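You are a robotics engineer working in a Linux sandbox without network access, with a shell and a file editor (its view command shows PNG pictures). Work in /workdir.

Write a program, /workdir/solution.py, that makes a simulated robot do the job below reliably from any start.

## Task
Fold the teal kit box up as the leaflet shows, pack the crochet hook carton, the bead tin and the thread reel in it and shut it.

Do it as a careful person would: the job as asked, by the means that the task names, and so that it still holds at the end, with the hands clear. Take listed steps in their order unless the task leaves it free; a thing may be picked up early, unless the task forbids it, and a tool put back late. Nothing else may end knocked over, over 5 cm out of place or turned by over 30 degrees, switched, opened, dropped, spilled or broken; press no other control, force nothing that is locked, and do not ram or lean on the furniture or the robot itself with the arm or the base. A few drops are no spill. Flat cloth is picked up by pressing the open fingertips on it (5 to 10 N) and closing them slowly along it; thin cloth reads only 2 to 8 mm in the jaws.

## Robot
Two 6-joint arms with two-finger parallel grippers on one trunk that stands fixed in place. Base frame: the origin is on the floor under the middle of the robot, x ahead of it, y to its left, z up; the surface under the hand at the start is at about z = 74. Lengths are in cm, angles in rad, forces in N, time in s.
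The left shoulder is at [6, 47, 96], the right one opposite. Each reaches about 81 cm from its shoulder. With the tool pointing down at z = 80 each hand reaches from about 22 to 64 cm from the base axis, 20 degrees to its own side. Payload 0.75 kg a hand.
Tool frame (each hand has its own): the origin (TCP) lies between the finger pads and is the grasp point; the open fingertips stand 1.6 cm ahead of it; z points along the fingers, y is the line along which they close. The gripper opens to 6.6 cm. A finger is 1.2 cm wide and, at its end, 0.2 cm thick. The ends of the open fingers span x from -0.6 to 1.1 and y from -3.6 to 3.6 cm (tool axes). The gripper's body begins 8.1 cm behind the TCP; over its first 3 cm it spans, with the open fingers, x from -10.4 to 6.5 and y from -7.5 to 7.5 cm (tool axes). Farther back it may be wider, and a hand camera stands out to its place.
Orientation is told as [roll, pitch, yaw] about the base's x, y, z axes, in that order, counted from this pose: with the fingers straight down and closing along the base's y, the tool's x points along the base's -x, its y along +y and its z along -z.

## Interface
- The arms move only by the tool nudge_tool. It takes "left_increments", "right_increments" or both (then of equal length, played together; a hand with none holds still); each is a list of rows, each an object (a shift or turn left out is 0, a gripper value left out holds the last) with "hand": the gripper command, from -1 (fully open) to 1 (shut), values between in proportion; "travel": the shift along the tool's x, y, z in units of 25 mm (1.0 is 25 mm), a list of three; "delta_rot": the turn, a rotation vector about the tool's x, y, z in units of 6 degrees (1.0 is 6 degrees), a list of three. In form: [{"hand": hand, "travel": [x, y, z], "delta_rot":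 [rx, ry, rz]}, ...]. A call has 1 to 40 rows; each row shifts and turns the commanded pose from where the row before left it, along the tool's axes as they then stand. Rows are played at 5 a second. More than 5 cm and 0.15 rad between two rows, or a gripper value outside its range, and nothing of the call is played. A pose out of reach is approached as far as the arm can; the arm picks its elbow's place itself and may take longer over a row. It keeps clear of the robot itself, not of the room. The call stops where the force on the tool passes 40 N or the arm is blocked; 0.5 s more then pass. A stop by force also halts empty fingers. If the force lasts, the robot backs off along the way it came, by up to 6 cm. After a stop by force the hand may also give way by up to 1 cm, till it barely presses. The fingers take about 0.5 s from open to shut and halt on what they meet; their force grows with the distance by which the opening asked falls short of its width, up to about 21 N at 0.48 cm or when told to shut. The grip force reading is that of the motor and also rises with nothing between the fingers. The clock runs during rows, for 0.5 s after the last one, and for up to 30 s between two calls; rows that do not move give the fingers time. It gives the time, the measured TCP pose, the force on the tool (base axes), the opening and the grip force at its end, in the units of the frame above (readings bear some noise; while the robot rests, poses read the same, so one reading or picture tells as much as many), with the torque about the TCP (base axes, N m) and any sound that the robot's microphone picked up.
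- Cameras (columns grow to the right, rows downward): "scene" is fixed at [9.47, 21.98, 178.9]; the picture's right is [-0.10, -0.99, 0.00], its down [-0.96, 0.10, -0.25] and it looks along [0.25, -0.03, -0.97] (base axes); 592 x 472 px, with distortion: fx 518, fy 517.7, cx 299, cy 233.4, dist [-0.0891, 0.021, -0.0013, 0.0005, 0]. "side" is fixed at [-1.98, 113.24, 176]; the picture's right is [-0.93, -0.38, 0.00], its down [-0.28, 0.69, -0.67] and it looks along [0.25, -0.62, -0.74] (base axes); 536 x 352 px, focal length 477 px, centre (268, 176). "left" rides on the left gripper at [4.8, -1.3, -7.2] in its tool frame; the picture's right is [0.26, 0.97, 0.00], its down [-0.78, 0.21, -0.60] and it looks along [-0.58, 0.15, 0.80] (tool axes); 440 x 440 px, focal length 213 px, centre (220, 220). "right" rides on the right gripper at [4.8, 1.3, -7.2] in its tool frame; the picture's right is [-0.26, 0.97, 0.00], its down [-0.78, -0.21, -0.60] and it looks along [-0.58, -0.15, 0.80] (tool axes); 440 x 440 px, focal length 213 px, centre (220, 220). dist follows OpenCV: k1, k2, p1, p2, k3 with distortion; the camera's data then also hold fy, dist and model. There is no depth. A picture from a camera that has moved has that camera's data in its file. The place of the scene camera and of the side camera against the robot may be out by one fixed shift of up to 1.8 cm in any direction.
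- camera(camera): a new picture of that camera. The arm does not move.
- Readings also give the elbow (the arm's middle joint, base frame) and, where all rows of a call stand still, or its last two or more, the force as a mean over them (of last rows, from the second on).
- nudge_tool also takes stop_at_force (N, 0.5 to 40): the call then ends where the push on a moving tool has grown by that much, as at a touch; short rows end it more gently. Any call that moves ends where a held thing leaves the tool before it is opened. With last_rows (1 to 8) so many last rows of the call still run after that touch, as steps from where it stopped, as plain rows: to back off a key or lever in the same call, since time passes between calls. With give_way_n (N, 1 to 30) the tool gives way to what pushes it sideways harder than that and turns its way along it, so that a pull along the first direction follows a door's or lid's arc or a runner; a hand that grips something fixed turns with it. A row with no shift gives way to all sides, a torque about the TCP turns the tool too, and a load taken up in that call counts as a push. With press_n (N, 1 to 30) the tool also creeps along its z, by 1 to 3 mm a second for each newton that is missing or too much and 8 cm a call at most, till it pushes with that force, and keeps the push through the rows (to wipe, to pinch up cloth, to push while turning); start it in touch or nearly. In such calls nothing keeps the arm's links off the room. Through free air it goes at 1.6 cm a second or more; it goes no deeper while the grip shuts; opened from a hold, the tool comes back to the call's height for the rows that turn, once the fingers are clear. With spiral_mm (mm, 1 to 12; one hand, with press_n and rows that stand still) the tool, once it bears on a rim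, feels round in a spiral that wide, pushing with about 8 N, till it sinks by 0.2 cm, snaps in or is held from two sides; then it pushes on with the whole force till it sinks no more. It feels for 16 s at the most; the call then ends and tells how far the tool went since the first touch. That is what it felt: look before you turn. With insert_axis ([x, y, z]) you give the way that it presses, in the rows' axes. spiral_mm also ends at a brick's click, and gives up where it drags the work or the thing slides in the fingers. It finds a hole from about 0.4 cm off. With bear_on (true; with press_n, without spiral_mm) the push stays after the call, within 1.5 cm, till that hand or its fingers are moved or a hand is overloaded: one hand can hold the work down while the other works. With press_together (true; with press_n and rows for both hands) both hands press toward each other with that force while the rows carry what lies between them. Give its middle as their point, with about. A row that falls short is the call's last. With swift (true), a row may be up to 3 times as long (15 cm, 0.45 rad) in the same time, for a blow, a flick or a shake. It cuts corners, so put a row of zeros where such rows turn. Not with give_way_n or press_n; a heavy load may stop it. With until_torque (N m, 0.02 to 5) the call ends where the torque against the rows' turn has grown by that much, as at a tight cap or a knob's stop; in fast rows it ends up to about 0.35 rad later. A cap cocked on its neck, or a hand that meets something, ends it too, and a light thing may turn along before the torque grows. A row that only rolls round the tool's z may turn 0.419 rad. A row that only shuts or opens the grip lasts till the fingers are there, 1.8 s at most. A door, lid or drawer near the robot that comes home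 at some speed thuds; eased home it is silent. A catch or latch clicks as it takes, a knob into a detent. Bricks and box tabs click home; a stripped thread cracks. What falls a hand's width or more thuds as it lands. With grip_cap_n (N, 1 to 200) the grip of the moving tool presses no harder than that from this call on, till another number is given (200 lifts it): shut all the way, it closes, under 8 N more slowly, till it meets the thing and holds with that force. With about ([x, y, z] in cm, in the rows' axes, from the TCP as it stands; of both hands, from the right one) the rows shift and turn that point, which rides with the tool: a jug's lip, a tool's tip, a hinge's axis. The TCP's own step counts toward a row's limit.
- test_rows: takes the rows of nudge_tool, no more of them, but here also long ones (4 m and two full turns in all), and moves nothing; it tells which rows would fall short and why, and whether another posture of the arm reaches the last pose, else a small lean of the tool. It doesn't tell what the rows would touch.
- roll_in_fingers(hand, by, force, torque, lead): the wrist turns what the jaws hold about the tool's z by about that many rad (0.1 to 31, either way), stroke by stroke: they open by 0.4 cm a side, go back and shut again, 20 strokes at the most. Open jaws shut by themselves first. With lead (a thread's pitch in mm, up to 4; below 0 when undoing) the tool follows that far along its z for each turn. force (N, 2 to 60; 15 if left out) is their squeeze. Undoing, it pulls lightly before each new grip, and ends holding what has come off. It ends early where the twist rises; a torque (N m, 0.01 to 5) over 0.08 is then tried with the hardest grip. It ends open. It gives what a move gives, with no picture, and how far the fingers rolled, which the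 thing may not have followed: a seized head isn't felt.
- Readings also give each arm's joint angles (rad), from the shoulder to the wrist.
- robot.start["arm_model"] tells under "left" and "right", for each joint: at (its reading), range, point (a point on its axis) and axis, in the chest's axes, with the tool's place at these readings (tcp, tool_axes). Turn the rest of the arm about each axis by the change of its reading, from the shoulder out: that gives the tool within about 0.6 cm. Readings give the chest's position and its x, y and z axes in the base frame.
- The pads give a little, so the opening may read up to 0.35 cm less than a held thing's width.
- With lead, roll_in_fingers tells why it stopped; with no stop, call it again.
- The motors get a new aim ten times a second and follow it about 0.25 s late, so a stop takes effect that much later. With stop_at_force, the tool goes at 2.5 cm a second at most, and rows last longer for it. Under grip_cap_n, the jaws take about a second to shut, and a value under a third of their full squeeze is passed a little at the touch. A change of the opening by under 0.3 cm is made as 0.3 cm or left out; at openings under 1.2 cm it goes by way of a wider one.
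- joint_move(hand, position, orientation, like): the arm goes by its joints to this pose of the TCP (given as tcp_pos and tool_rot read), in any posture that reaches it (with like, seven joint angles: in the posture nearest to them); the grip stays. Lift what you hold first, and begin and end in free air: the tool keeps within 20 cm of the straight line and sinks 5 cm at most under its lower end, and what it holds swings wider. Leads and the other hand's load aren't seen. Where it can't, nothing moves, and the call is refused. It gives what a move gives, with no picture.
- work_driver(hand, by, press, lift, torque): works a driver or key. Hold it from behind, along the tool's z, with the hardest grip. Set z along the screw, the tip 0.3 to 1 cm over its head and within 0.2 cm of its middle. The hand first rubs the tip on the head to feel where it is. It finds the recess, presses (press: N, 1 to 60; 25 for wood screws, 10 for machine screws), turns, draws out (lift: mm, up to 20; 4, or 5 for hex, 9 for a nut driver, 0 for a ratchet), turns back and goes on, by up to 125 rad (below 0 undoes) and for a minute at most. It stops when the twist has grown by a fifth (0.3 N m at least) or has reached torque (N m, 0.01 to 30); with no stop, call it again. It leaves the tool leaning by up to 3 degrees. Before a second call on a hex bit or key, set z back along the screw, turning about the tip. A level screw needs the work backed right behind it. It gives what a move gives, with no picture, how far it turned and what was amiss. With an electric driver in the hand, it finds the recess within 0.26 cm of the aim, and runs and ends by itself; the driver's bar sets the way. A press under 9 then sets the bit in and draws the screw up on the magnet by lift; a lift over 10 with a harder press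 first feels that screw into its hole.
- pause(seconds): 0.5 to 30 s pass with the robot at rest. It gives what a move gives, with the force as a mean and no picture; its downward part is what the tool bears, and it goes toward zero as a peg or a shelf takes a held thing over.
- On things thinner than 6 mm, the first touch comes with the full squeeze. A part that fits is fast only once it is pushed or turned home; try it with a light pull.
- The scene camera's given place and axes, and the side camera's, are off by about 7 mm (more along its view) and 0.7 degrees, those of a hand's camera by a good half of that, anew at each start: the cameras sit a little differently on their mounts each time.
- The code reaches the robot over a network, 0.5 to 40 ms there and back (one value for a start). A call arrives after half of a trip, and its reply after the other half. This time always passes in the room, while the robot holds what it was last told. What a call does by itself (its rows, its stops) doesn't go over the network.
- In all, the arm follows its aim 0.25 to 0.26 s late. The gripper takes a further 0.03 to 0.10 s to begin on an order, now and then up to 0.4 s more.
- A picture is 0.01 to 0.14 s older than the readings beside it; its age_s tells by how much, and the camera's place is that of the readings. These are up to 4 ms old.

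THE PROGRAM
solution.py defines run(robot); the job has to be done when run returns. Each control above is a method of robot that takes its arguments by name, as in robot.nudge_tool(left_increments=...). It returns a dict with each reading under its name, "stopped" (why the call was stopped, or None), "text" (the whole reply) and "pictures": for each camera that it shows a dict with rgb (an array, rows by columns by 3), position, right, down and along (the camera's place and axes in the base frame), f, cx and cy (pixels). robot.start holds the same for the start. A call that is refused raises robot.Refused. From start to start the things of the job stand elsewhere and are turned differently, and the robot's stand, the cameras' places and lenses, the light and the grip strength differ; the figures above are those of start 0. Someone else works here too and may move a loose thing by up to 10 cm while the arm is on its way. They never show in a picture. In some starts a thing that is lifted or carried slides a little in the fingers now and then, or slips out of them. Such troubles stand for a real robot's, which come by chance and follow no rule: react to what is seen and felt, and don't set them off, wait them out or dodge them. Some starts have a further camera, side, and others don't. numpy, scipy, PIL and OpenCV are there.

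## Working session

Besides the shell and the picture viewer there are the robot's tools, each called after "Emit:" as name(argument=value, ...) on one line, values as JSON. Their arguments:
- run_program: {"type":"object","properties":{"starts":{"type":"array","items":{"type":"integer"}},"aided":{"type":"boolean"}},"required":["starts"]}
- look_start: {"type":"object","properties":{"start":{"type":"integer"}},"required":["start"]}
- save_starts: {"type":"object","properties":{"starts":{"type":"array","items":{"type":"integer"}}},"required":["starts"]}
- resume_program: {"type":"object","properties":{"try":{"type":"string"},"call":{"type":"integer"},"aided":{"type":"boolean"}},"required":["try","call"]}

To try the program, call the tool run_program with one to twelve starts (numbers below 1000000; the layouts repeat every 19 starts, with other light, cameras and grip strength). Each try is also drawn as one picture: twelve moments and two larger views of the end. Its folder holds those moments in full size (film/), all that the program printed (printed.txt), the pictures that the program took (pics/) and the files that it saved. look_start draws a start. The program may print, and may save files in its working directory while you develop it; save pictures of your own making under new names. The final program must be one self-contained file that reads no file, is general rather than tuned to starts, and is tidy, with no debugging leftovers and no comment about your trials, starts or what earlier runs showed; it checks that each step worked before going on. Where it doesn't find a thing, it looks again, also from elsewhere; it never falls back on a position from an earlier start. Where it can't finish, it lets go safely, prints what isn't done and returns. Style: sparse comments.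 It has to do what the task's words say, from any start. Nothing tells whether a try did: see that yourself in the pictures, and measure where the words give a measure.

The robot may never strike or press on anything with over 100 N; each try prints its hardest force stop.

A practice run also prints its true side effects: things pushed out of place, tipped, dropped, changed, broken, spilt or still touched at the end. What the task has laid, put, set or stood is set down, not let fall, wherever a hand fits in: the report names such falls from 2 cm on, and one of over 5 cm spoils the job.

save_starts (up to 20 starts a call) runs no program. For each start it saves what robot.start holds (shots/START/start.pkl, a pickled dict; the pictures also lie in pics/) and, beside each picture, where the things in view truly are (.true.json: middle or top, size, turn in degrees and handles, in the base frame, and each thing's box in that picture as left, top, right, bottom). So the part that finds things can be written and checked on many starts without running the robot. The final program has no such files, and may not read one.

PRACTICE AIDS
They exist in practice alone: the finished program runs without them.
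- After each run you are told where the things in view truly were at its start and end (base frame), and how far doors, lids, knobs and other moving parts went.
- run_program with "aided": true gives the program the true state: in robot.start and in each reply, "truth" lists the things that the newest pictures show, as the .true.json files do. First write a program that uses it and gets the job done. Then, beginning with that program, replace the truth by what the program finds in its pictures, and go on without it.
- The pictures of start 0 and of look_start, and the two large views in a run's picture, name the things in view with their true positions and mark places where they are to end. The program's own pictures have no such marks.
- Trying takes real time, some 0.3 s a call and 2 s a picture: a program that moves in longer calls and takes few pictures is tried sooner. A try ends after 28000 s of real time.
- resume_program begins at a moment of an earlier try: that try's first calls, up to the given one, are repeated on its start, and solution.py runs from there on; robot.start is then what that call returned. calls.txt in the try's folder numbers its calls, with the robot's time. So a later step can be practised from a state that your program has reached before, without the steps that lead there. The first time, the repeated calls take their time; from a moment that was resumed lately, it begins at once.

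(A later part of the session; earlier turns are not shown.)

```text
truly, at the start (base frame, cm): teal kit box middle [40.7, 21.8, 74.1], turned -29.0 degrees; crochet hook carton middle [37.8, -15.2, 74.8], turned 5.0 degrees; teal kit box inside top [40.8, 21.9, 74.2], turned -29.0 degrees; bead tin middle [33.2, -7.0, 74.9], turned -76.0 degrees; thread reel middle [40.3, -6.9, 74.9], turned -70.0 degrees; teal kit box front wall middle [35.2, 12.0, 74.1], turned to -0.0 degrees (shut 90.0, open 0.0); teal kit box wall top middle [33.8, 9.5, 74.1], turned to -0.0 degrees (shut 90.0, open 0.0); teal kit box left side middle [30.9, 27.3, 74.1], turned to -0.0 degrees (shut 90.0, open 0.0); teal kit box left front ear middle [25.4, 17.6, 74.1], turned to -0.0 degrees (shut 90.0, open 0.0); teal kit box inner wall middle [32.4, 7.0, 74.1], turned to -0.0 degrees (shut 90.0, open 0.0); teal kit box right side middle [50.6, 16.2, 74.1], turned to -0.0 degrees (shut 90.0, open 0.0); teal kit box right front ear middle [45.1, 6.5, 74.1], turned to -0.0 degrees (shut 90.0, open 0.0); teal kit box back wall middle [46.2, 31.5, 74.1], turned to -0.0 degrees (shut 90.0, open 0.0); teal kit box left back ear middle [36.4, 37.0, 74.1], turned to 0.0 degrees (shut 90.0, open 0.0); teal kit box right back ear middle [56.0, 25.9, 74.1], turned to 0.0 degrees (shut 90.0, open 0.0); teal kit box lid middle [51.5, 40.9, 74.1], turned to 0.0 degrees (shut 90.0, open 0.0)
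truly, at the end (base frame, cm): teal kit box middle [39.6, -1.3, 74.1], turned 1.0 degrees; crochet hook carton middle [39.4, 1.9, 75.0], turned 1.0 degrees; teal kit box inside top [39.6, -1.2, 74.2], turned 1.0 degrees; bead tin middle [36.1, -3.4, 75.1], turned -97.0 degrees; thread reel middle [43.4, -3.4, 75.1], turned -48.0 degrees; small bead cup middle [49.0, -68.5, 75.3], turned -90.0 degrees; teal kit box wall top middle [39.7, -9.5, 79.5], turned to 95.2 degrees (shut 90.0, open 0.0); teal kit box left front ear middle [34.0, -9.6, 76.8], turned to 89.6 degrees (shut 90.0, open 0.0); teal kit box front wall middle [39.7, -9.8, 76.8], turned to 89.5 degrees (shut 90.0, open 0.0); teal kit box inner wall middle [39.7, -9.2, 76.8], turned to 84.0 degrees (shut 90.0, open 0.0); teal kit box lid flap middle [39.7, -8.9, 76.6], turned to 85.6 degrees (shut 90.0, open 0.0); cone seat middle [45.0, -78.0, 75.1], turned -90.0 degrees; teal kit box left back ear middle [33.8, 6.9, 76.8], turned to 89.5 degrees (shut 90.0, open 0.0); teal kit box right front ear middle [45.3, -9.4, 76.8], turned to 89.6 degrees (shut 90.0, open 0.0); teal kit box back wall middle [39.5, 7.3, 76.8], turned to 87.9 degrees (shut 90.0, open 0.0); lime thread cone middle [54.0, -77.0, 79.9], turned -90.0 degrees
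truly, parts that move: teal kit box front wall turns from 90 (shut) to 0 (open) degrees: -0 at the start, -0.2 to 90.6 on the way, 89.5 at the end; teal kit box wall top turns from 90 (shut) to 0 (open) degrees: -0 at the start, -0.2 to 96.3 on the way, 95.2 at the end; teal kit box left side turns from 90 (shut) to 0 (open) degrees: -0 at the start, -0 to 152.4 on the way, 89.8 at the end; teal kit box left front ear turns from 90 (shut) to 0 (open) degrees: -0 at the start, -38 to 161.1 on the way, 89.6 at the end; teal kit box inner wall turns from 90 (shut) to 0 (open) degrees: -0 at the start, -0.1 to 132 on the way, 84 at the end; teal kit box right side turns from 90 (shut) to 0 (open) degrees: -0 at the start, -0 to 150.6 on the way, 89.8 at the end; teal kit box right front ear turns from 90 (shut) to 0 (open) degrees: -0 at the start, -28.9 to 160.2 on the way, 89.6 at the end; teal kit box back wall turns from 90 (shut) to 0 (open) degrees: -0 at the start, -15.7 to 90.5 on the way, 87.9 at the end

start 108: the program ran to its end; ended at 2196 s after 1306 calls; force stops 12, the hardest at 42 N; side effects: none; picture: runs/071_start108/film.png
truly, at the start (base frame, cm): teal kit box middle [36.0, 18.3, 74.1], turned -15.0 degrees; crochet hook carton middle [41.5, -16.4, 74.8], turned 21.0 degrees; teal kit box inside top [36.1, 18.5, 74.2], turned -15.0 degrees; bead tin middle [32.0, -7.0, 74.9], turned -87.0 degrees; thread reel middle [51.9, -3.5, 74.9], turned -118.0 degrees; teal kit box back wall middle [38.9, 29.1, 74.1], turned to 0.0 degrees (shut 90.0, open 0.0); teal kit box right back ear middle [49.8, 26.2, 74.1], turned to 0.0 degrees (shut 90.0, open 0.0); teal kit box right side middle [47.0, 15.5, 74.1], turned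 to 0.0 degrees (shut 90.0, open 0.0); teal kit box inner wall middle [31.7, 1.9, 74.1], turned to -0.0 degrees (shut 90.0, open 0.0); teal kit box left back ear middle [28.0, 31.9, 74.1], turned to 0.0 degrees (shut 90.0, open 0.0); teal kit box right front ear middle [44.1, 4.7, 74.1], turned to 0.0 degrees (shut 90.0, open 0.0); teal kit box left side middle [25.1, 21.2, 74.1], turned to 0.0 degrees (shut 90.0, open 0.0); teal kit box wall top middle [32.5, 4.7, 74.1], turned to -0.0 degrees (shut 90.0, open 0.0); teal kit box lid middle [41.6, 39.6, 74.1], turned to -0.0 degrees (shut 90.0, open 0.0); teal kit box right lid wing middle [51.8, 37.3, 74.1], turned to 0.0 degrees (shut 90.0, open 0.0); teal kit box front wall middle [33.2, 7.5, 74.1], turned to 0.0 degrees (shut 90.0, open 0.0)
truly, at the end (base frame, cm): teal kit box middle [27.7, 18.4, 74.1], turned -1.0 degrees; crochet hook carton middle [28.9, 12.6, 75.5], turned 2.0 degrees; teal kit box inside top [27.7, 18.5, 74.2], turned -1.0 degrees; bead tin middle [24.3, 16.3, 75.1], turned -108.0 degrees; thread reel middle [30.7, 17.0, 75.1], turned -98.0 degrees; teal kit box lid flap middle [28.2, 49.3, 77.3], turned to 64.7 degrees (shut 90.0, open 0.0); teal kit box left lid wing middle [19.9, 40.8, 77.1], turned to 93.1 degrees (shut 90.0, open 0.0); teal kit box right lid wing middle [36.3, 40.5, 77.1], turned to 91.4 degrees (shut 90.0, open 0.0); teal kit box lid middle [28.1, 40.3, 75.0], turned to -4.6 degrees (shut 90.0, open 0.0); teal kit box back wall middle [27.9, 29.5, 74.4], turned to 6.4 degrees (shut 90.0, open 0.0); teal kit box left back ear middle [22.1, 26.7, 76.8], turned to 91.0 degrees (shut 90.0, open 0.0); teal kit box right back ear middle [33.5, 26.6, 76.8], turned to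 87.1 degrees (shut 90.0, open 0.0); teal kit box left side middle [19.0, 18.6, 76.8], turned to 89.9 degrees (shut 90.0, open 0.0); teal kit box right side middle [36.3, 18.2, 76.8], turned to 90.0 degrees (shut 90.0, open 0.0); small bead cup middle [44.0, -68.5, 75.3], turned -90.0 degrees; teal kit box wall top middle [27.5, 10.1, 79.5], turned to 80.1 degrees (shut 90.0, open 0.0)
truly, parts that move: teal kit box back wall turns from 90 (shut) to 0 (open) degrees: 0 at the start, -9.8 to 11.8 on the way, 6.4 at the end; teal kit box right back ear turns from 90 (shut) to 0 (open) degrees: 0 at the start, -49.1 to 88.3 on the way, 87.1 at the end; teal kit box right side turns from 90 (shut) to 0 (open) degrees: 0 at the start, 0 to 158.1 on the way, 90 at the end; teal kit box inner wall turns from 90 (shut) to 0 (open) degrees: -0 at the start, -0.2 to 134.7 on the way, 99.5 at the end; teal kit box left back ear turns from 90 (shut) to 0 (open) degrees: 0 at the start, -55.5 to 93 on the way, 91 at the end; teal kit box right front ear turns from 90 (shut) to 0 (open) degrees: 0 at the start, -49.2 to 162.1 on the way, 89.6 at the end; teal kit box left side turns from 90 (shut) to 0 (open) degrees: 0 at the start, 0 to 156.7 on the way, 89.9 at the end; teal kit box wall top turns from 90 (shut) to 0 (open) degrees: -0 at the start, -0.1 to 96.7 on the way, 80.1 at the end
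Stopped, as the things are not all in the box. Not done: pack the things, shut the lid.

start 109: the program ran to its end; ended at 1061 s after 610 calls; force stops 1, the hardest at 40 N; side effects: none; picture: runs/071_start109/film.png
truly, at the start (base frame, cm): teal kit box middle [34.4, 15.1, 74.1], turned 21.0 degrees; crochet hook carton middle [45.4, -18.5, 74.8], turned 8.0 degrees; teal kit box inside top [34.4, 15.2, 74.2], turned 21.0 degrees; bead tin middle [26.7, -6.0, 74.9], turned -105.0 degrees; thread reel middle [49.6, -8.3, 74.9], turned -97.0 degrees; teal kit box inner wall middle [40.7, -0.8, 74.1], turned to -0.0 degrees (shut 90.0, open 0.0); teal kit box wall top middle [39.6, 1.9, 74.1], turned to -0.0 degrees (shut 90.0, open 0.0); teal kit box left front ear middle [28.0, 0.5, 74.1], turned to -0.0 degrees (shut 90.0, open 0.0); teal kit box front wall middle [38.5, 4.7, 74.1], turned to -0.0 degrees (shut 90.0, open 0.0); teal kit box left side middle [23.9, 10.9, 74.1], turned to 0.0 degrees (shut 90.0, open 0.0); teal kit box left back ear middle [19.9, 21.3, 74.1], turned to 0.0 degrees (shut 90.0, open 0.0); teal kit box right front ear middle [49.0, 8.8, 74.1], turned to -0.0 degrees (shut 90.0, open 0.0); teal kit box back wall middle [30.3, 25.4, 74.1], turned to -0.0 degrees (shut 90.0, open 0.0); teal kit box right side middle [45.0, 19.2, 74.1], turned to -0.0 degrees (shut 90.0, open 0.0); teal kit box right back ear middle [40.9, 29.5, 74.1], turned to 0.0 degrees (shut 90.0, open 0.0); teal kit box left lid wing middle [16.6, 32.0, 74.1], turned to 0.0 degrees (shut 90.0, open 0.0)
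truly, at the end (base frame, cm): teal kit box middle [39.4, -2.1, 74.1], turned 1.0 degrees; crochet hook carton middle [39.2, 1.3, 75.0], turned 2.0 degrees; teal kit box inside top [39.4, -2.0, 74.2], turned 1.0 degrees; bead tin middle [36.0, -4.4, 75.1], turned -126.0 degrees; thread reel middle [43.1, -4.5, 75.1], turned -135.0 degrees; teal kit box wall top middle [39.6, -10.3, 79.5], turned to 95.2 degrees (shut 90.0, open 0.0); teal kit box left front ear middle [33.9, -10.4, 76.8], turned to 89.6 degrees (shut 90.0, open 0.0); teal kit box front wall middle [39.6, -10.6, 76.8], turned to 89.5 degrees (shut 90.0, open 0.0); teal kit box inner wall middle [39.6, -10.0, 76.8], turned to 84.0 degrees (shut 90.0, open 0.0); teal kit box lid flap middle [39.5, -9.7, 77.0], turned to 87.0 degrees (shut 90.0, open 0.0); cone seat middle [40.0, -78.0, 75.1], turned -90.0 degrees; teal kit box right front ear middle [45.2, -10.2, 76.8], turned to 89.6 degrees (shut 90.0, open 0.0); teal kit box left back ear middle [33.5, 6.0, 76.8], turned to 89.5 degrees (shut 90.0, open 0.0); teal kit box back wall middle [39.2, 6.5, 76.8], turned to 87.8 degrees (shut 90.0, open 0.0)
truly, parts that move: teal kit box inner wall turns from 90 (shut) to 0 (open) degrees: -0 at the start, -0.2 to 134.4 on the way, 84 at the end; teal kit box wall top turns from 90 (shut) to 0 (open) degrees: -0 at the start, -0.1 to 96.5 on the way, 95.2 at the end; teal kit box left front ear turns from 90 (shut) to 0 (open) degrees: -0 at the start, -27.7 to 161.2 on the way, 89.6 at the end; teal kit box front wall turns from 90 (shut) to 0 (open) degrees: -0 at the start, -0.2 to 90.6 on the way, 89.5 at the end; teal kit box left side turns from 90 (shut) to 0 (open) degrees: 0 at the start, 0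 to 150.2 on the way, 89.8 at the end; teal kit box left back ear turns from 90 (shut) to 0 (open) degrees: 0 at the start, -27.7 to 93.2 on the way, 89.5 at the end; teal kit box right front ear turns from 90 (shut) to 0 (open) degrees: -0 at the start, -50.2 to 158.3 on the way, 89.6 at the end; teal kit box back wall turns from 90 (shut) to 0 (open) degrees: -0 at the start, -8.7 to 90.5 on the way, 87.8 at the end

start 110: the program ran to its end; ended at 1007 s after 588 calls; force stops 1, the hardest at 40 N; side effects: none; picture: runs/071_start110/film.png
truly, at the start (base frame, cm): teal kit box middle [43.2, 16.1, 74.1], turned 18.0 degrees; crochet hook carton middle [42.6, -19.0, 74.8], turned 20.0 degrees; teal kit box inside top [43.2, 16.2, 74.2], turned 18.0 degrees; bead tin middle [29.5, 0.0, 74.9], turned -104.0 degrees; thread reel middle [38.5, -8.2, 74.9], turned -57.0 degrees; teal kit box back wall middle [39.7, 26.7, 74.1], turned to -0.0 degrees (shut 90.0, open 0.0); teal kit box left back ear middle [29.0, 23.1, 74.1], turned to 0.0 degrees (shut 90.0, open 0.0); teal kit box left side middle [32.5, 12.5, 74.1], turned to -0.0 degrees (shut 90.0, open 0.0); teal kit box lid middle [36.3, 36.9, 74.1], turned to 0.0 degrees (shut 90.0, open 0.0); teal kit box right back ear middle [50.4, 30.2, 74.1], turned to 0.0 degrees (shut 90.0, open 0.0); teal kit box left lid wing middle [26.3, 34.0, 74.1], turned to 0.0 degrees (shut 90.0, open 0.0); teal kit box right side middle [53.9, 19.6, 74.1], turned to -0.0 degrees (shut 90.0, open 0.0); teal kit box front wall middle [46.7, 5.5, 74.1], turned to -0.0 degrees (shut 90.0, open 0.0); teal kit box left front ear middle [36.0, 1.9, 74.1], turned to -0.0 degrees (shut 90.0, open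 0.0); teal kit box wall top middle [47.6, 2.7, 74.1], turned to -0.0 degrees (shut 90.0, open 0.0); teal kit box inner wall middle [48.5, -0.1, 74.1], turned to -0.0 degrees (shut 90.0, open 0.0)
truly, at the end (base frame, cm): teal kit box middle [38.8, -0.7, 74.1], turned -1.0 degrees; crochet hook carton middle [39.1, 2.7, 75.0], turned 0.0 degrees; teal kit box inside top [38.8, -0.6, 74.2], turned -1.0 degrees; bead tin middle [35.3, -2.9, 75.1], turned -149.0 degrees; thread reel middle [42.8, -3.2, 75.1], turned -102.0 degrees; small bead cup middle [49.0, -68.5, 75.3], turned -90.0 degrees; teal kit box wall top middle [38.6, -9.0, 79.5], turned to 94.8 degrees (shut 90.0, open 0.0); teal kit box left front ear middle [33.0, -8.9, 76.8], turned to 89.6 degrees (shut 90.0, open 0.0); teal kit box front wall middle [38.6, -9.2, 76.8], turned to 89.5 degrees (shut 90.0, open 0.0); teal kit box inner wall middle [38.6, -8.7, 76.8], turned to 84.4 degrees (shut 90.0, open 0.0); teal kit box left back ear middle [33.2, 7.6, 76.8], turned to 89.5 degrees (shut 90.0, open 0.0); teal kit box lid flap middle [38.6, -8.3, 76.9], turned to 86.5 degrees (shut 90.0, open 0.0); cone seat middle [45.0, -78.0, 75.1], turned -90.0 degrees; teal kit box back wall middle [38.9, 7.9, 76.8], turned to 87.8 degrees (shut 90.0, open 0.0); teal kit box right front ear middle [44.3, -9.0, 76.8], turned to 89.6 degrees (shut 90.0, open 0.0); lime thread cone middle [54.0, -77.0, 79.9], turned -90.0 degrees
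truly, parts that move: teal kit box back wall turns from 90 (shut) to 0 (open) degrees: -0 at the start, -9.3 to 90.5 on the way, 87.8 at the end; teal kit box left back ear turns from 90 (shut) to 0 (open) degrees: 0 at the start, -55 to 93.9 on the way, 89.5 at the end; teal kit box left side turns from 90 (shut) to 0 (open) degrees: -0 at the start, -0 to 156.6 on the way, 89.7 at the end; teal kit box lid turns from 90 (shut) to 0 (open) degrees: 0 at the start, -0.2 to 94.4 on the way, 93.4 at the end; teal kit box right back ear turns from 90 (shut) to 0 (open) degrees: 0 at the start, -35.2 to 91.7 on the way, 89.7 at the end; teal kit box left lid wing turns from 90 (shut) to 0 (open) degrees: 0 at the start, 0 to 160.5 on the way, 92.5 at the end; teal kit box right side turns from 90 (shut) to 0 (open) degrees: -0 at the start, -0 to 152.1 on the way, 89.7 at the end; teal kit box front wall turns from 90 (shut) to 0 (open) degrees: -0 at the start, -0.2 to 90.6 on the way, 89.5 at the end

start 111: the program ran to its end; ended at 1149 s after 663 calls; force stops 2, the hardest at 42 N; side effects: none; picture: runs/071_start111/film.png
truly, at the start (base frame, cm): teal kit box middle [47.1, 24.0, 74.1], turned -21.0 degrees; crochet hook carton middle [38.8, -11.5, 74.8], turned -11.0 degrees; teal kit box inside top [47.2, 24.2, 74.2], turned -21.0 degrees; bead tin middle [30.9, -1.8, 74.9], turned -125.0 degrees; thread reel middle [54.5, -2.9, 74.9], turned -121.0 degrees; teal kit box left side middle [36.6, 28.1, 74.1], turned to -0.0 degrees (shut 90.0, open 0.0); teal kit box left back ear middle [40.6, 38.5, 74.1], turned to 0.0 degrees (shut 90.0, open 0.0); teal kit box inner wall middle [41.0, 8.2, 74.1], turned to -0.0 degrees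 (shut 90.0, open 0.0); teal kit box back wall middle [51.1, 34.5, 74.1], turned to -0.0 degrees (shut 90.0, open 0.0); teal kit box left front ear middle [32.6, 17.7, 74.1], turned to -0.0 degrees (shut 90.0, open 0.0); teal kit box front wall middle [43.1, 13.6, 74.1], turned to -0.0 degrees (shut 90.0, open 0.0); teal kit box wall top middle [42.0, 10.9, 74.1], turned to -0.0 degrees (shut 90.0, open 0.0); teal kit box right side middle [57.7, 20.0, 74.1], turned to -0.0 degrees (shut 90.0, open 0.0); teal kit box right back ear middle [61.6, 30.3, 74.1], turned to 0.0 degrees (shut 90.0, open 0.0); teal kit box left lid wing middle [45.5, 48.6, 74.1], turned to 0.0 degrees (shut 90.0, open 0.0); teal kit box lid middle [55.0, 44.5, 74.1], turned to 0.0 degrees (shut 90.0, open 0.0)
truly, at the end (base frame, cm): teal kit box middle [40.1, -1.3, 74.1], turned 3.0 degrees; crochet hook carton middle [39.8, 1.9, 75.0], turned -178.0 degrees; teal kit box inside top [40.1, -1.2, 74.2], turned 3.0 degrees; bead tin middle [36.3, -3.7, 75.1], turned -167.0 degrees; thread reel middle [44.2, -3.3, 75.1], turned -120.0 degrees; small bead cup middle [49.0, -63.5, 75.3], turned -90.0 degrees; teal kit box left front ear middle [34.8, -9.8, 76.8], turned to 89.6 degrees (shut 90.0, open 0.0); teal kit box wall top middle [40.5, -9.6, 79.5], turned to 95.3 degrees (shut 90.0, open 0.0); cone seat middle [45.0, -73.0, 75.1], turned -90.0 degrees; teal kit box front wall middle [40.5, -9.8, 76.8], turned to 89.5 degrees (shut 90.0, open 0.0); teal kit box inner wall middle [40.5, -9.3, 76.8], turned to 84.0 degrees (shut 90.0, open 0.0); lime thread cone middle [54.0, -72.0, 79.9], turned -90.0 degrees; teal kit box lid flap middle [40.5, -9.0, 76.7], turned to 85.8 degrees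 (shut 90.0, open 0.0); teal kit box left back ear middle [34.0, 6.6, 76.8], turned to 89.5 degrees (shut 90.0, open 0.0); teal kit box right front ear middle [46.2, -9.3, 76.8], turned to 89.6 degrees (shut 90.0, open 0.0); teal kit box back wall middle [39.8, 7.2, 76.8], turned to 87.9 degrees (shut 90.0, open 0.0)
truly, parts that move: teal kit box left side turns from 90 (shut) to 0 (open) degrees: -0 at the start, -0 to 160.5 on the way, 89.8 at the end; teal kit box left back ear turns from 90 (shut) to 0 (open) degrees: 0 at the start, -68.7 to 91.4 on the way, 89.5 at the end; teal kit box inner wall turns from 90 (shut) to 0 (open) degrees: -0 at the start, -0.1 to 133 on the way, 84 at the end; teal kit box back wall turns from 90 (shut) to 0 (open) degrees: -0 at the start, -10.6 to 90.5 on the way, 87.9 at the end; teal kit box left front ear turns from 90 (shut) to 0 (open) degrees: -0 at the start, -68.8 to 159.7 on the way, 89.6 at the end; teal kit box front wall turns from 90 (shut) to 0 (open) degrees: -0 at the start, -0.2 to 90.6 on the way, 89.5 at the end; teal kit box wall top turns from 90 (shut) to 0 (open) degrees: -0 at the start, -0.1 to 96.2 on the way, 95.3 at the end; teal kit box right side turns from 90 (shut) to 0 (open) degrees: -0 at the start, -0 to 149.1 on the way, 89.8 at the end

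start 112: the program ran to its end; ended at 1104 s after 620 calls; force stops 4, the hardest at 40 N; side effects: none; picture: runs/071_start112/film.png
truly, at the start (base frame, cm): teal kit box middle [32.4, 20.2, 74.1], turned 14.0 degrees; crochet hook carton middle [41.7, -21.4, 74.8], turned 16.0 degrees; teal kit box inside top [32.4, 20.3, 74.2], turned 14.0 degrees; bead tin middle [31.1, -11.0, 74.9], turned -107.0 degrees; thread reel middle [39.8, -3.4, 74.9], turned -62.0 degrees; teal kit box inner wall middle [36.5, 3.7, 74.1], turned to -0.0 degrees (shut 90.0, open 0.0); teal kit box front wall middle [35.1, 9.4, 74.1], turned to -0.0 degrees (shut 90.0, open 0.0); teal kit box wall top middle [35.8, 6.5, 74.1], turned to -0.0 degrees (shut 90.0, open 0.0); teal kit box left front ear middle [24.2, 6.7, 74.1], turned to -0.0 degrees (shut 90.0, open 0.0); teal kit box left side middle [21.4, 17.5, 74.1], turned to -0.0 degrees (shut 90.0, open 0.0); teal kit box right front ear middle [46.0, 12.1, 74.1], turned to -0.0 degrees (shut 90.0, open 0.0); teal kit box right side middle [43.4, 23.0, 74.1], turned to -0.0 degrees (shut 90.0, open 0.0); teal kit box back wall middle [29.7, 31.1, 74.1], turned to -0.0 degrees (shut 90.0, open 0.0); teal kit box left back ear middle [18.8, 28.3, 74.1], turned to 0.0 degrees (shut 90.0, open 0.0); teal kit box right back ear middle [40.7, 33.7, 74.1], turned to 0.0 degrees (shut 90.0, open 0.0); teal kit box lid middle [27.1, 41.5, 74.1], turned to -0.0 degrees (shut 90.0, open 0.0)
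truly, at the end (base frame, cm): teal kit box middle [38.9, -1.0, 74.1], turned 0.0 degrees; crochet hook carton middle [38.7, 2.2, 75.0], turned 0.0 degrees; teal kit box inside top [38.9, -0.9, 74.2], turned 0.0 degrees; bead tin middle [34.9, -3.2, 75.1], turned -164.0 degrees; thread reel middle [42.8, -3.2, 75.1], turned -40.0 degrees; teal kit box wall top middle [38.9, -9.3, 79.5], turned to 95.2 degrees (shut 90.0, open 0.0); teal kit box left front ear middle [33.2, -9.2, 76.8], turned to 89.6 degrees (shut 90.0, open 0.0); cone seat middle [40.0, -78.0, 75.1], turned -90.0 degrees; teal kit box front wall middle [38.9, -9.5, 76.8], turned to 89.5 degrees (shut 90.0, open 0.0); teal kit box left back ear middle [33.2, 7.3, 76.8], turned to 89.6 degrees (shut 90.0, open 0.0); teal kit box inner wall middle [38.9, -9.0, 76.8], turned to 84.0 degrees (shut 90.0, open 0.0); teal kit box lid flap middle [38.9, -8.6, 77.0], turned to 86.9 degrees (shut 90.0, open 0.0); teal kit box back wall middle [38.9, 7.6, 76.8], turned to 87.8 degrees (shut 90.0, open 0.0); teal kit box right front ear middle [44.5, -9.3, 76.8], turned to 89.6 degrees (shut 90.0, open 0.0)
truly, parts that move: teal kit box inner wall turns from 90 (shut) to 0 (open) degrees: -0 at the start, -0.1 to 136.5 on the way, 84 at the end; teal kit box front wall turns from 90 (shut) to 0 (open) degrees: -0 at the start, -0.3 to 90.6 on the way, 89.5 at the end; teal kit box wall top turns from 90 (shut) to 0 (open) degrees: -0 at the start, -1.3 to 96.2 on the way, 95.2 at the end; teal kit box left front ear turns from 90 (shut) to 0 (open) degrees: -0 at the start, -66.2 to 160.3 on the way, 89.6 at the end; teal kit box left side turns from 90 (shut) to 0 (open) degrees: -0 at the start, -0 to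 159.6 on the way, 89.8 at the end; teal kit box right front ear turns from 90 (shut) to 0 (open) degrees: -0 at the start, -27.7 to 159.3 on the way, 89.6 at the end; teal kit box right side turns from 90 (shut) to 0 (open) degrees: -0 at the start, -0 to 150.3 on the way, 89.8 at the end; teal kit box back wall turns from 90 (shut) to 0 (open) degrees: -0 at the start, -9.4 to 90.5 on the way, 87.8 at the end
```

View /workdir/runs/071_start108/film.png

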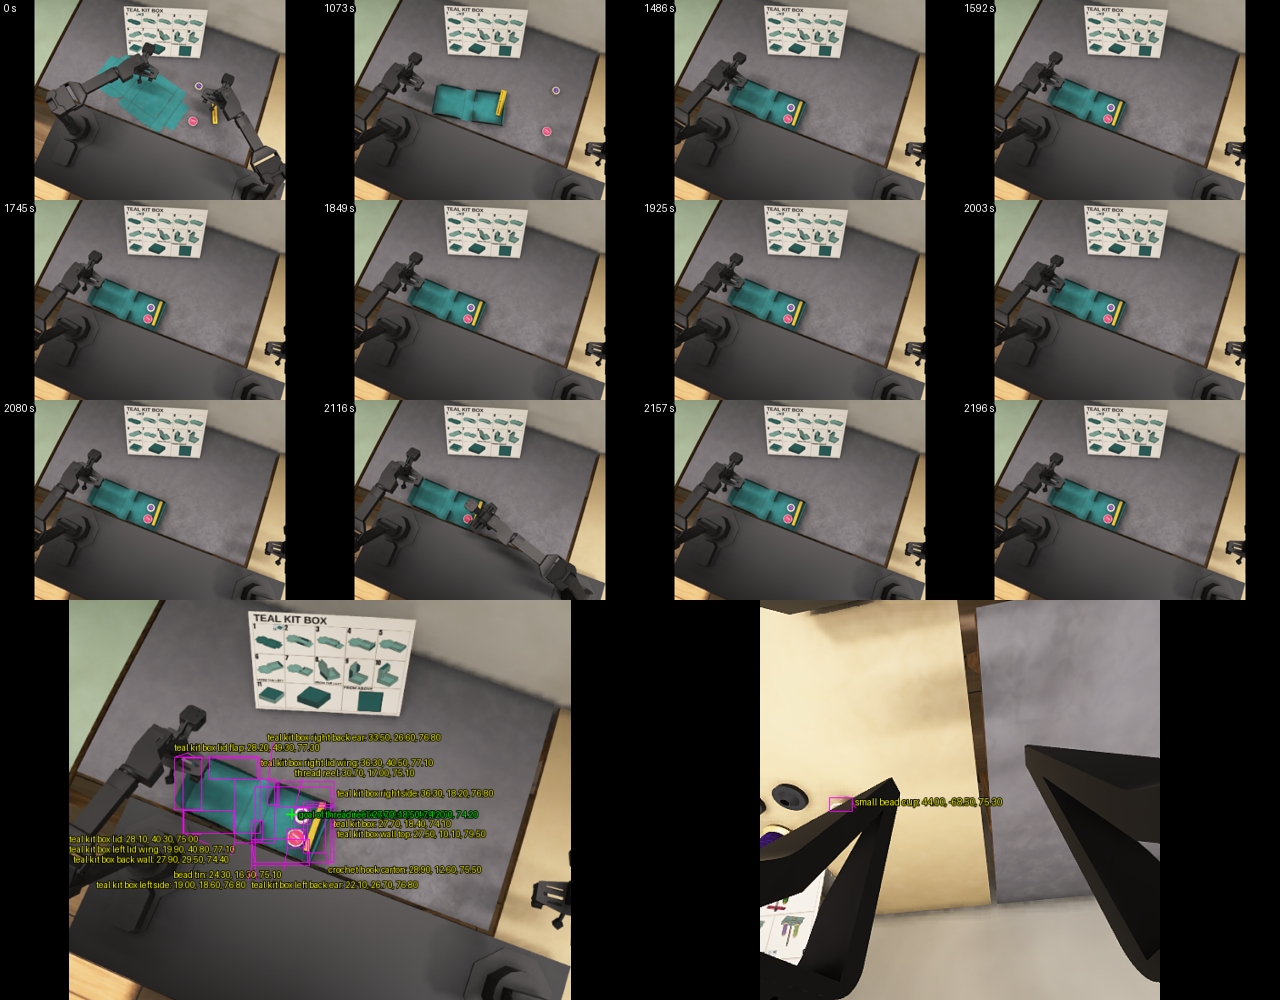

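```bash
cd /workdir; head -5 runs/071_start108/calls.txt | cut -c1-200; ls runs/071_start108/pics | wc -l; cat src/h_job.py
```

```text
1 2.4 s nudge_tool
2 5.9 s nudge_tool
3 5.9 s camera
4 9.2 s nudge_tool
5 9.2 s camera
1030
# ---------------------------------------------------------------- the job

PACKED = {'carton': (0, 3.5), 'tin': (-3.8, -2), 'reel': (3.8, -2.2)}


class Job(Folder):
    def make_room(self):
        self.clear_way(FOLDING_PLACE)

    def fold_sides(self):
        box = self.box
        if max(box['near side'], box['far side']) < 10 and (box['x'] > 42.5 or self.crease('near side').pitch > 10):
            self.watch()
            self.drag_blank(FOLDING_PLACE + (2, 0))
        for name in sorted(('near side', 'far side'), reverse=box.point(-8.6, 1)[0] > 30):
            self.fold_flap(name, 86, FOLDING_PLACE)

    def crease_inner_wall(self):
        self.fold_flap('inner', 20.5, FOLDING_PLACE)

    def make_room_in_front(self):
        self.clear_way(PACKING_PLACE)

    def fold_wings(self):
        self.slide_box(PACKING_PLACE, 1)
        self.fold_flap('far wing', 89.5, PACKING_PLACE, 1.4)
        # farther out, so that the press on the near wing falls on the table and the hand clears the robot
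        place = PACKING_PLACE + (2.6, 0)
        self.slide_box(place, 1)
        self.fold_flap('near wing', 89.5, place, 1.4)

    def fold_lid_flap(self):
        # no farther than need be: its spring holds the lid shut
        self.fold_flap('flap', 72, PACKING_PLACE, 2.6)

    def place_of(self, name):
        return Spot(self.box.point(*PACKED[name])[:2], self.box['yaw'])

    def is_packed(self, name):
        """Whether a thing was set down in its place, clear of where the flap and the wings come down."""
        spot, place = self.things[name], self.place_of(name)
        off = np.abs((spot.xy - place.xy) @ about(UP, place.heading)[:2, :2])
        if name not in self.set_down:
            return False
        if name == 'carton':
            return (off < (.7, 1.3)).all() and abs(sin(spot.heading - place.heading)) < .18
        return (off < 1.2).all()

    def put_in(self, name):
        if self.reach('right', self.things[name].xy) > 61 and self.grip('right', name, self.place_of(name))[0] < -1.5:
            spot = self.spot_at_hand(name, WORKING_ROOM[1:2], self.others(name))
            if spot:
                self.carry('right', name, spot)
        self.carry('right', name, self.place_of(name), in_box=True)

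    def pack(self):
        failed = []
        for _ in range(8):
            self.hands.stow('left')
            self.box.jostle(.5, 1.5)
            self.inspect('right', 0, 0)
            unseen = set(PACKED) - self.note_things(self.hands.picture('right'), PACKED, .2)
            if all(map(self.is_packed, PACKED)):
                for name in unseen:
                    self.look_closely('right', name)
            loose = [name for name in PACKED if not self.is_packed(name)]
            if not loose:
                return
            name = min(loose, key=lambda name: failed.count(name) // 2)
            try:
                self.put_in(name)
            except Setback:
                failed.append(name)
                self.let_go()
        raise Setback('the things are not all in the box')

    STEPS = (('find the blank', Bench.calibrate), ('make room', make_room), ('fold the sides', fold_sides),
             ('crease the inner wall', crease_inner_wall), ('make room in front', make_room_in_front),
             ('fold the front ears', Folder.fold_front_ears), ('lock the front wall', Folder.fold_front),
             ('fold the back ears', Folder.fold_back_ears), ('fold the wings', fold_wings), ('fold the flap', fold_lid_flap),
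             ('raise the back wall', Folder.crease_back), ('pack the things', pack), ('shut the lid', Folder.shut))

    def let_go(self):
        """Opens both hands where they are and lifts them clear."""
        hands = self.hands
        hands.pressing.clear()
        for hand in SHOULDER:
            try:
                here = hands.pose(hand)._replace(gap=min(OPEN, hands.gap(hand) + 1.5))
                hands.move(hand, here, here, raised(hand, here, 10), cap=200)
            except (Setback, hands.robot.Refused):
                hands.resync(hand)

    def attempt(self, step):
        for tries_left in range(4, -1, -1):
            try:
                return step(self)
            except (Setback, self.hands.robot.Refused) as trouble:
                if not tries_left:
                    raise Failure(trouble)
                self.let_go()

    def work(self):
        for n, (_, step) in enumerate(self.STEPS):
            try:
                self.attempt(step)
            except Failure as trouble:
                print(f'Stopped, as {trouble}. Not done: {", ".join(name for name, _ in self.STEPS[n:])}.')
                self.let_go()
                break
        try:
            self.stow_both()
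        except (Setback, self.hands.robot.Refused) as trouble:
            print(f'The hands are not stowed: {trouble}.')


def run(robot):
    Job(robot).work()
```

```bash
cd /workdir && ls runs/071_start108/pics | grep png | sed -E 's/^[0-9]+_//' | sort | uniq -c; ls runs/071_start108/pics | head -6; cat runs/071_start108/pics/$(ls runs/071_start108/pics | grep json | sed -n 20p) | head -c 700; echo; awk '$2>800 && $2<1100' runs/071_start108/calls.txt | awk '{printf "%s:%s:%s ", $1,$2,substr($4,1,3)}' | head -c 3500
```

```text
     61 left.png
    307 right.png
    146 scene.png
      1 side.png
000_left.json
000_left.png
000_right.json
000_right.png
000_scene.json
000_scene.png
{"position": [8.11, 3.03, 209.38], "right": [0.3505, -0.9366, 0.0], "down": [-0.9168, -0.3431, -0.2043], "along": [0.1913, 0.0716, -0.9789], "f": 583.5, "cx": 299.0, "cy": 233.4, "fy": 583.3, "dist": [-0.0891, 0.021, -0.0013, 0.0005, 0], "model": "radial", "age_s": 0.122}
464:802.7:nud 465:810.6:nud 466:814.2:nud 467:814.2:cam 468:814.2:cam 469:814.3:cam 470:817.4:nud 471:818.4:nud 472:819.3:nud 473:821.2:nud 474:823.4:nud 475:823.4:cam 476:823.4:cam 477:823.5:cam 478:823.8:cam 479:823.8:cam 480:823.8:cam 481:827.0:nud 482:829.1:nud 483:829.8:nud 484:830.5:nud 485:831.4:nud 486:832.1:nud 487:832.8:nud 488:833.6:nud 489:834.3:nud 490:835.2:nud 491:838.1:nud 492:841.5:nud 493:841.5:cam 494:841.5:cam 495:841.6:cam 496:845.1:nud 497:845.1:cam 498:845.2:cam 499:845.2:cam 500:848.9:nud 501:851.0:nud 502:851.8:nud 503:852.5:nud 504:853.2:nud 505:854.0:nud 506:854.7:nud 507:855.4:nud 508:856.3:nud 509:859.3:nud 510:862.6:nud 511:862.6:cam 512:862.7:cam 513:862.7:cam 514:864.8:nud 515:867.1:nud 516:868.1:nud 517:870.5:nud 518:871.8:nud 519:873.7:nud 520:875.0:nud 521:878.3:nud 522:878.3:cam 523:878.4:cam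 524:878.4:cam 525:882.0:nud 526:882.0:cam 527:882.0:cam 528:882.1:cam 529:885.6:nud 530:888.4:nud 531:896.3:nud 532:899.9:nud 533:899.9:cam 534:899.9:cam 535:900.0:cam 536:902.9:nud 537:904.1:nud 538:905.0:nud 539:906.9:nud 540:909.0:nud 541:909.1:cam 542:909.1:cam 543:909.1:cam 544:912.0:nud 545:914.8:nud 546:923.3:nud 547:926.8:nud 548:926.8:cam 549:926.9:cam 550:926.9:cam 551:927.4:cam 552:927.4:cam 553:927.5:cam 554:930.1:nud 555:931.0:nud 556:931.9:nud 557:933.9:nud 558:936.0:nud 559:936.0:cam 560:936.1:cam 561:936.1:cam 562:941.1:nud 563:943.2:nud 564:943.9:nud 565:944.6:nud 566:945.5:nud 567:946.4:nud 568:949.3:nud 569:952.7:nud 570:952.7:cam 571:952.7:cam 572:952.8:cam 573:955.2:nud 574:957.5:nud 575:958.4:nud 576:961.3:nud 577:962.6:nud 578:964.5:nud 579:966.3:nud 580:967.0:nud 581:970.8:nud 582:970.8:cam 583:970.9:cam 584:970.9:cam 585:975.1:nud 586:976.0:nud 587:977.0:nud 588:978.9:nud 589:982.3:nud 590:982.3:cam 591:982.3:cam 592:982.4:cam 593:986.3:nud 594:989.2:nud 595:991.4:nud 596:994.1:nud 597:994.1:cam 598:994.2:cam 599:997.1:nud 600:998.1:nud 601:1000.7:nud 602:1007.4:nud 603:1009.6:nud 604:1011.7:nud 605:1014.2:nud 606:1017.0:nud 607:1017.0:cam 608:1017.0:cam 609:1017.0:cam 610:1020.5:nud 611:1024.9:nud 612:1024.9:cam 613:1025.0:cam 614:1025.2:cam 615:1028.3:nud 616:1028.3:cam 617:1032.4:nud 618:1033.6:nud 619:1035.7:nud 620:1042.3:nud 621:1043.3:nud 622:1045.2:nud 623:1046.2:nud 624:1047.8:nud 625:1051.1:nud 626:1051.2:cam 627:1051.2:cam 628:1052.9:cam 629:1057.6:nud 630:1057.6:cam 631:1064.8:nud 632:1064.8:cam 633:1069.3:nud 634:1069.3:cam 635:1073.0:nud 636:1073.0:cam 637:1077.5:nud 638:1077.5:cam 639:1084.8:nud 640:1084.8:cam 641:1089.3:nud 642:1089.3:cam 643:1092.9:nud 644:1092.9:cam 645:1097.4:nud 646:1097.4:cam 
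```

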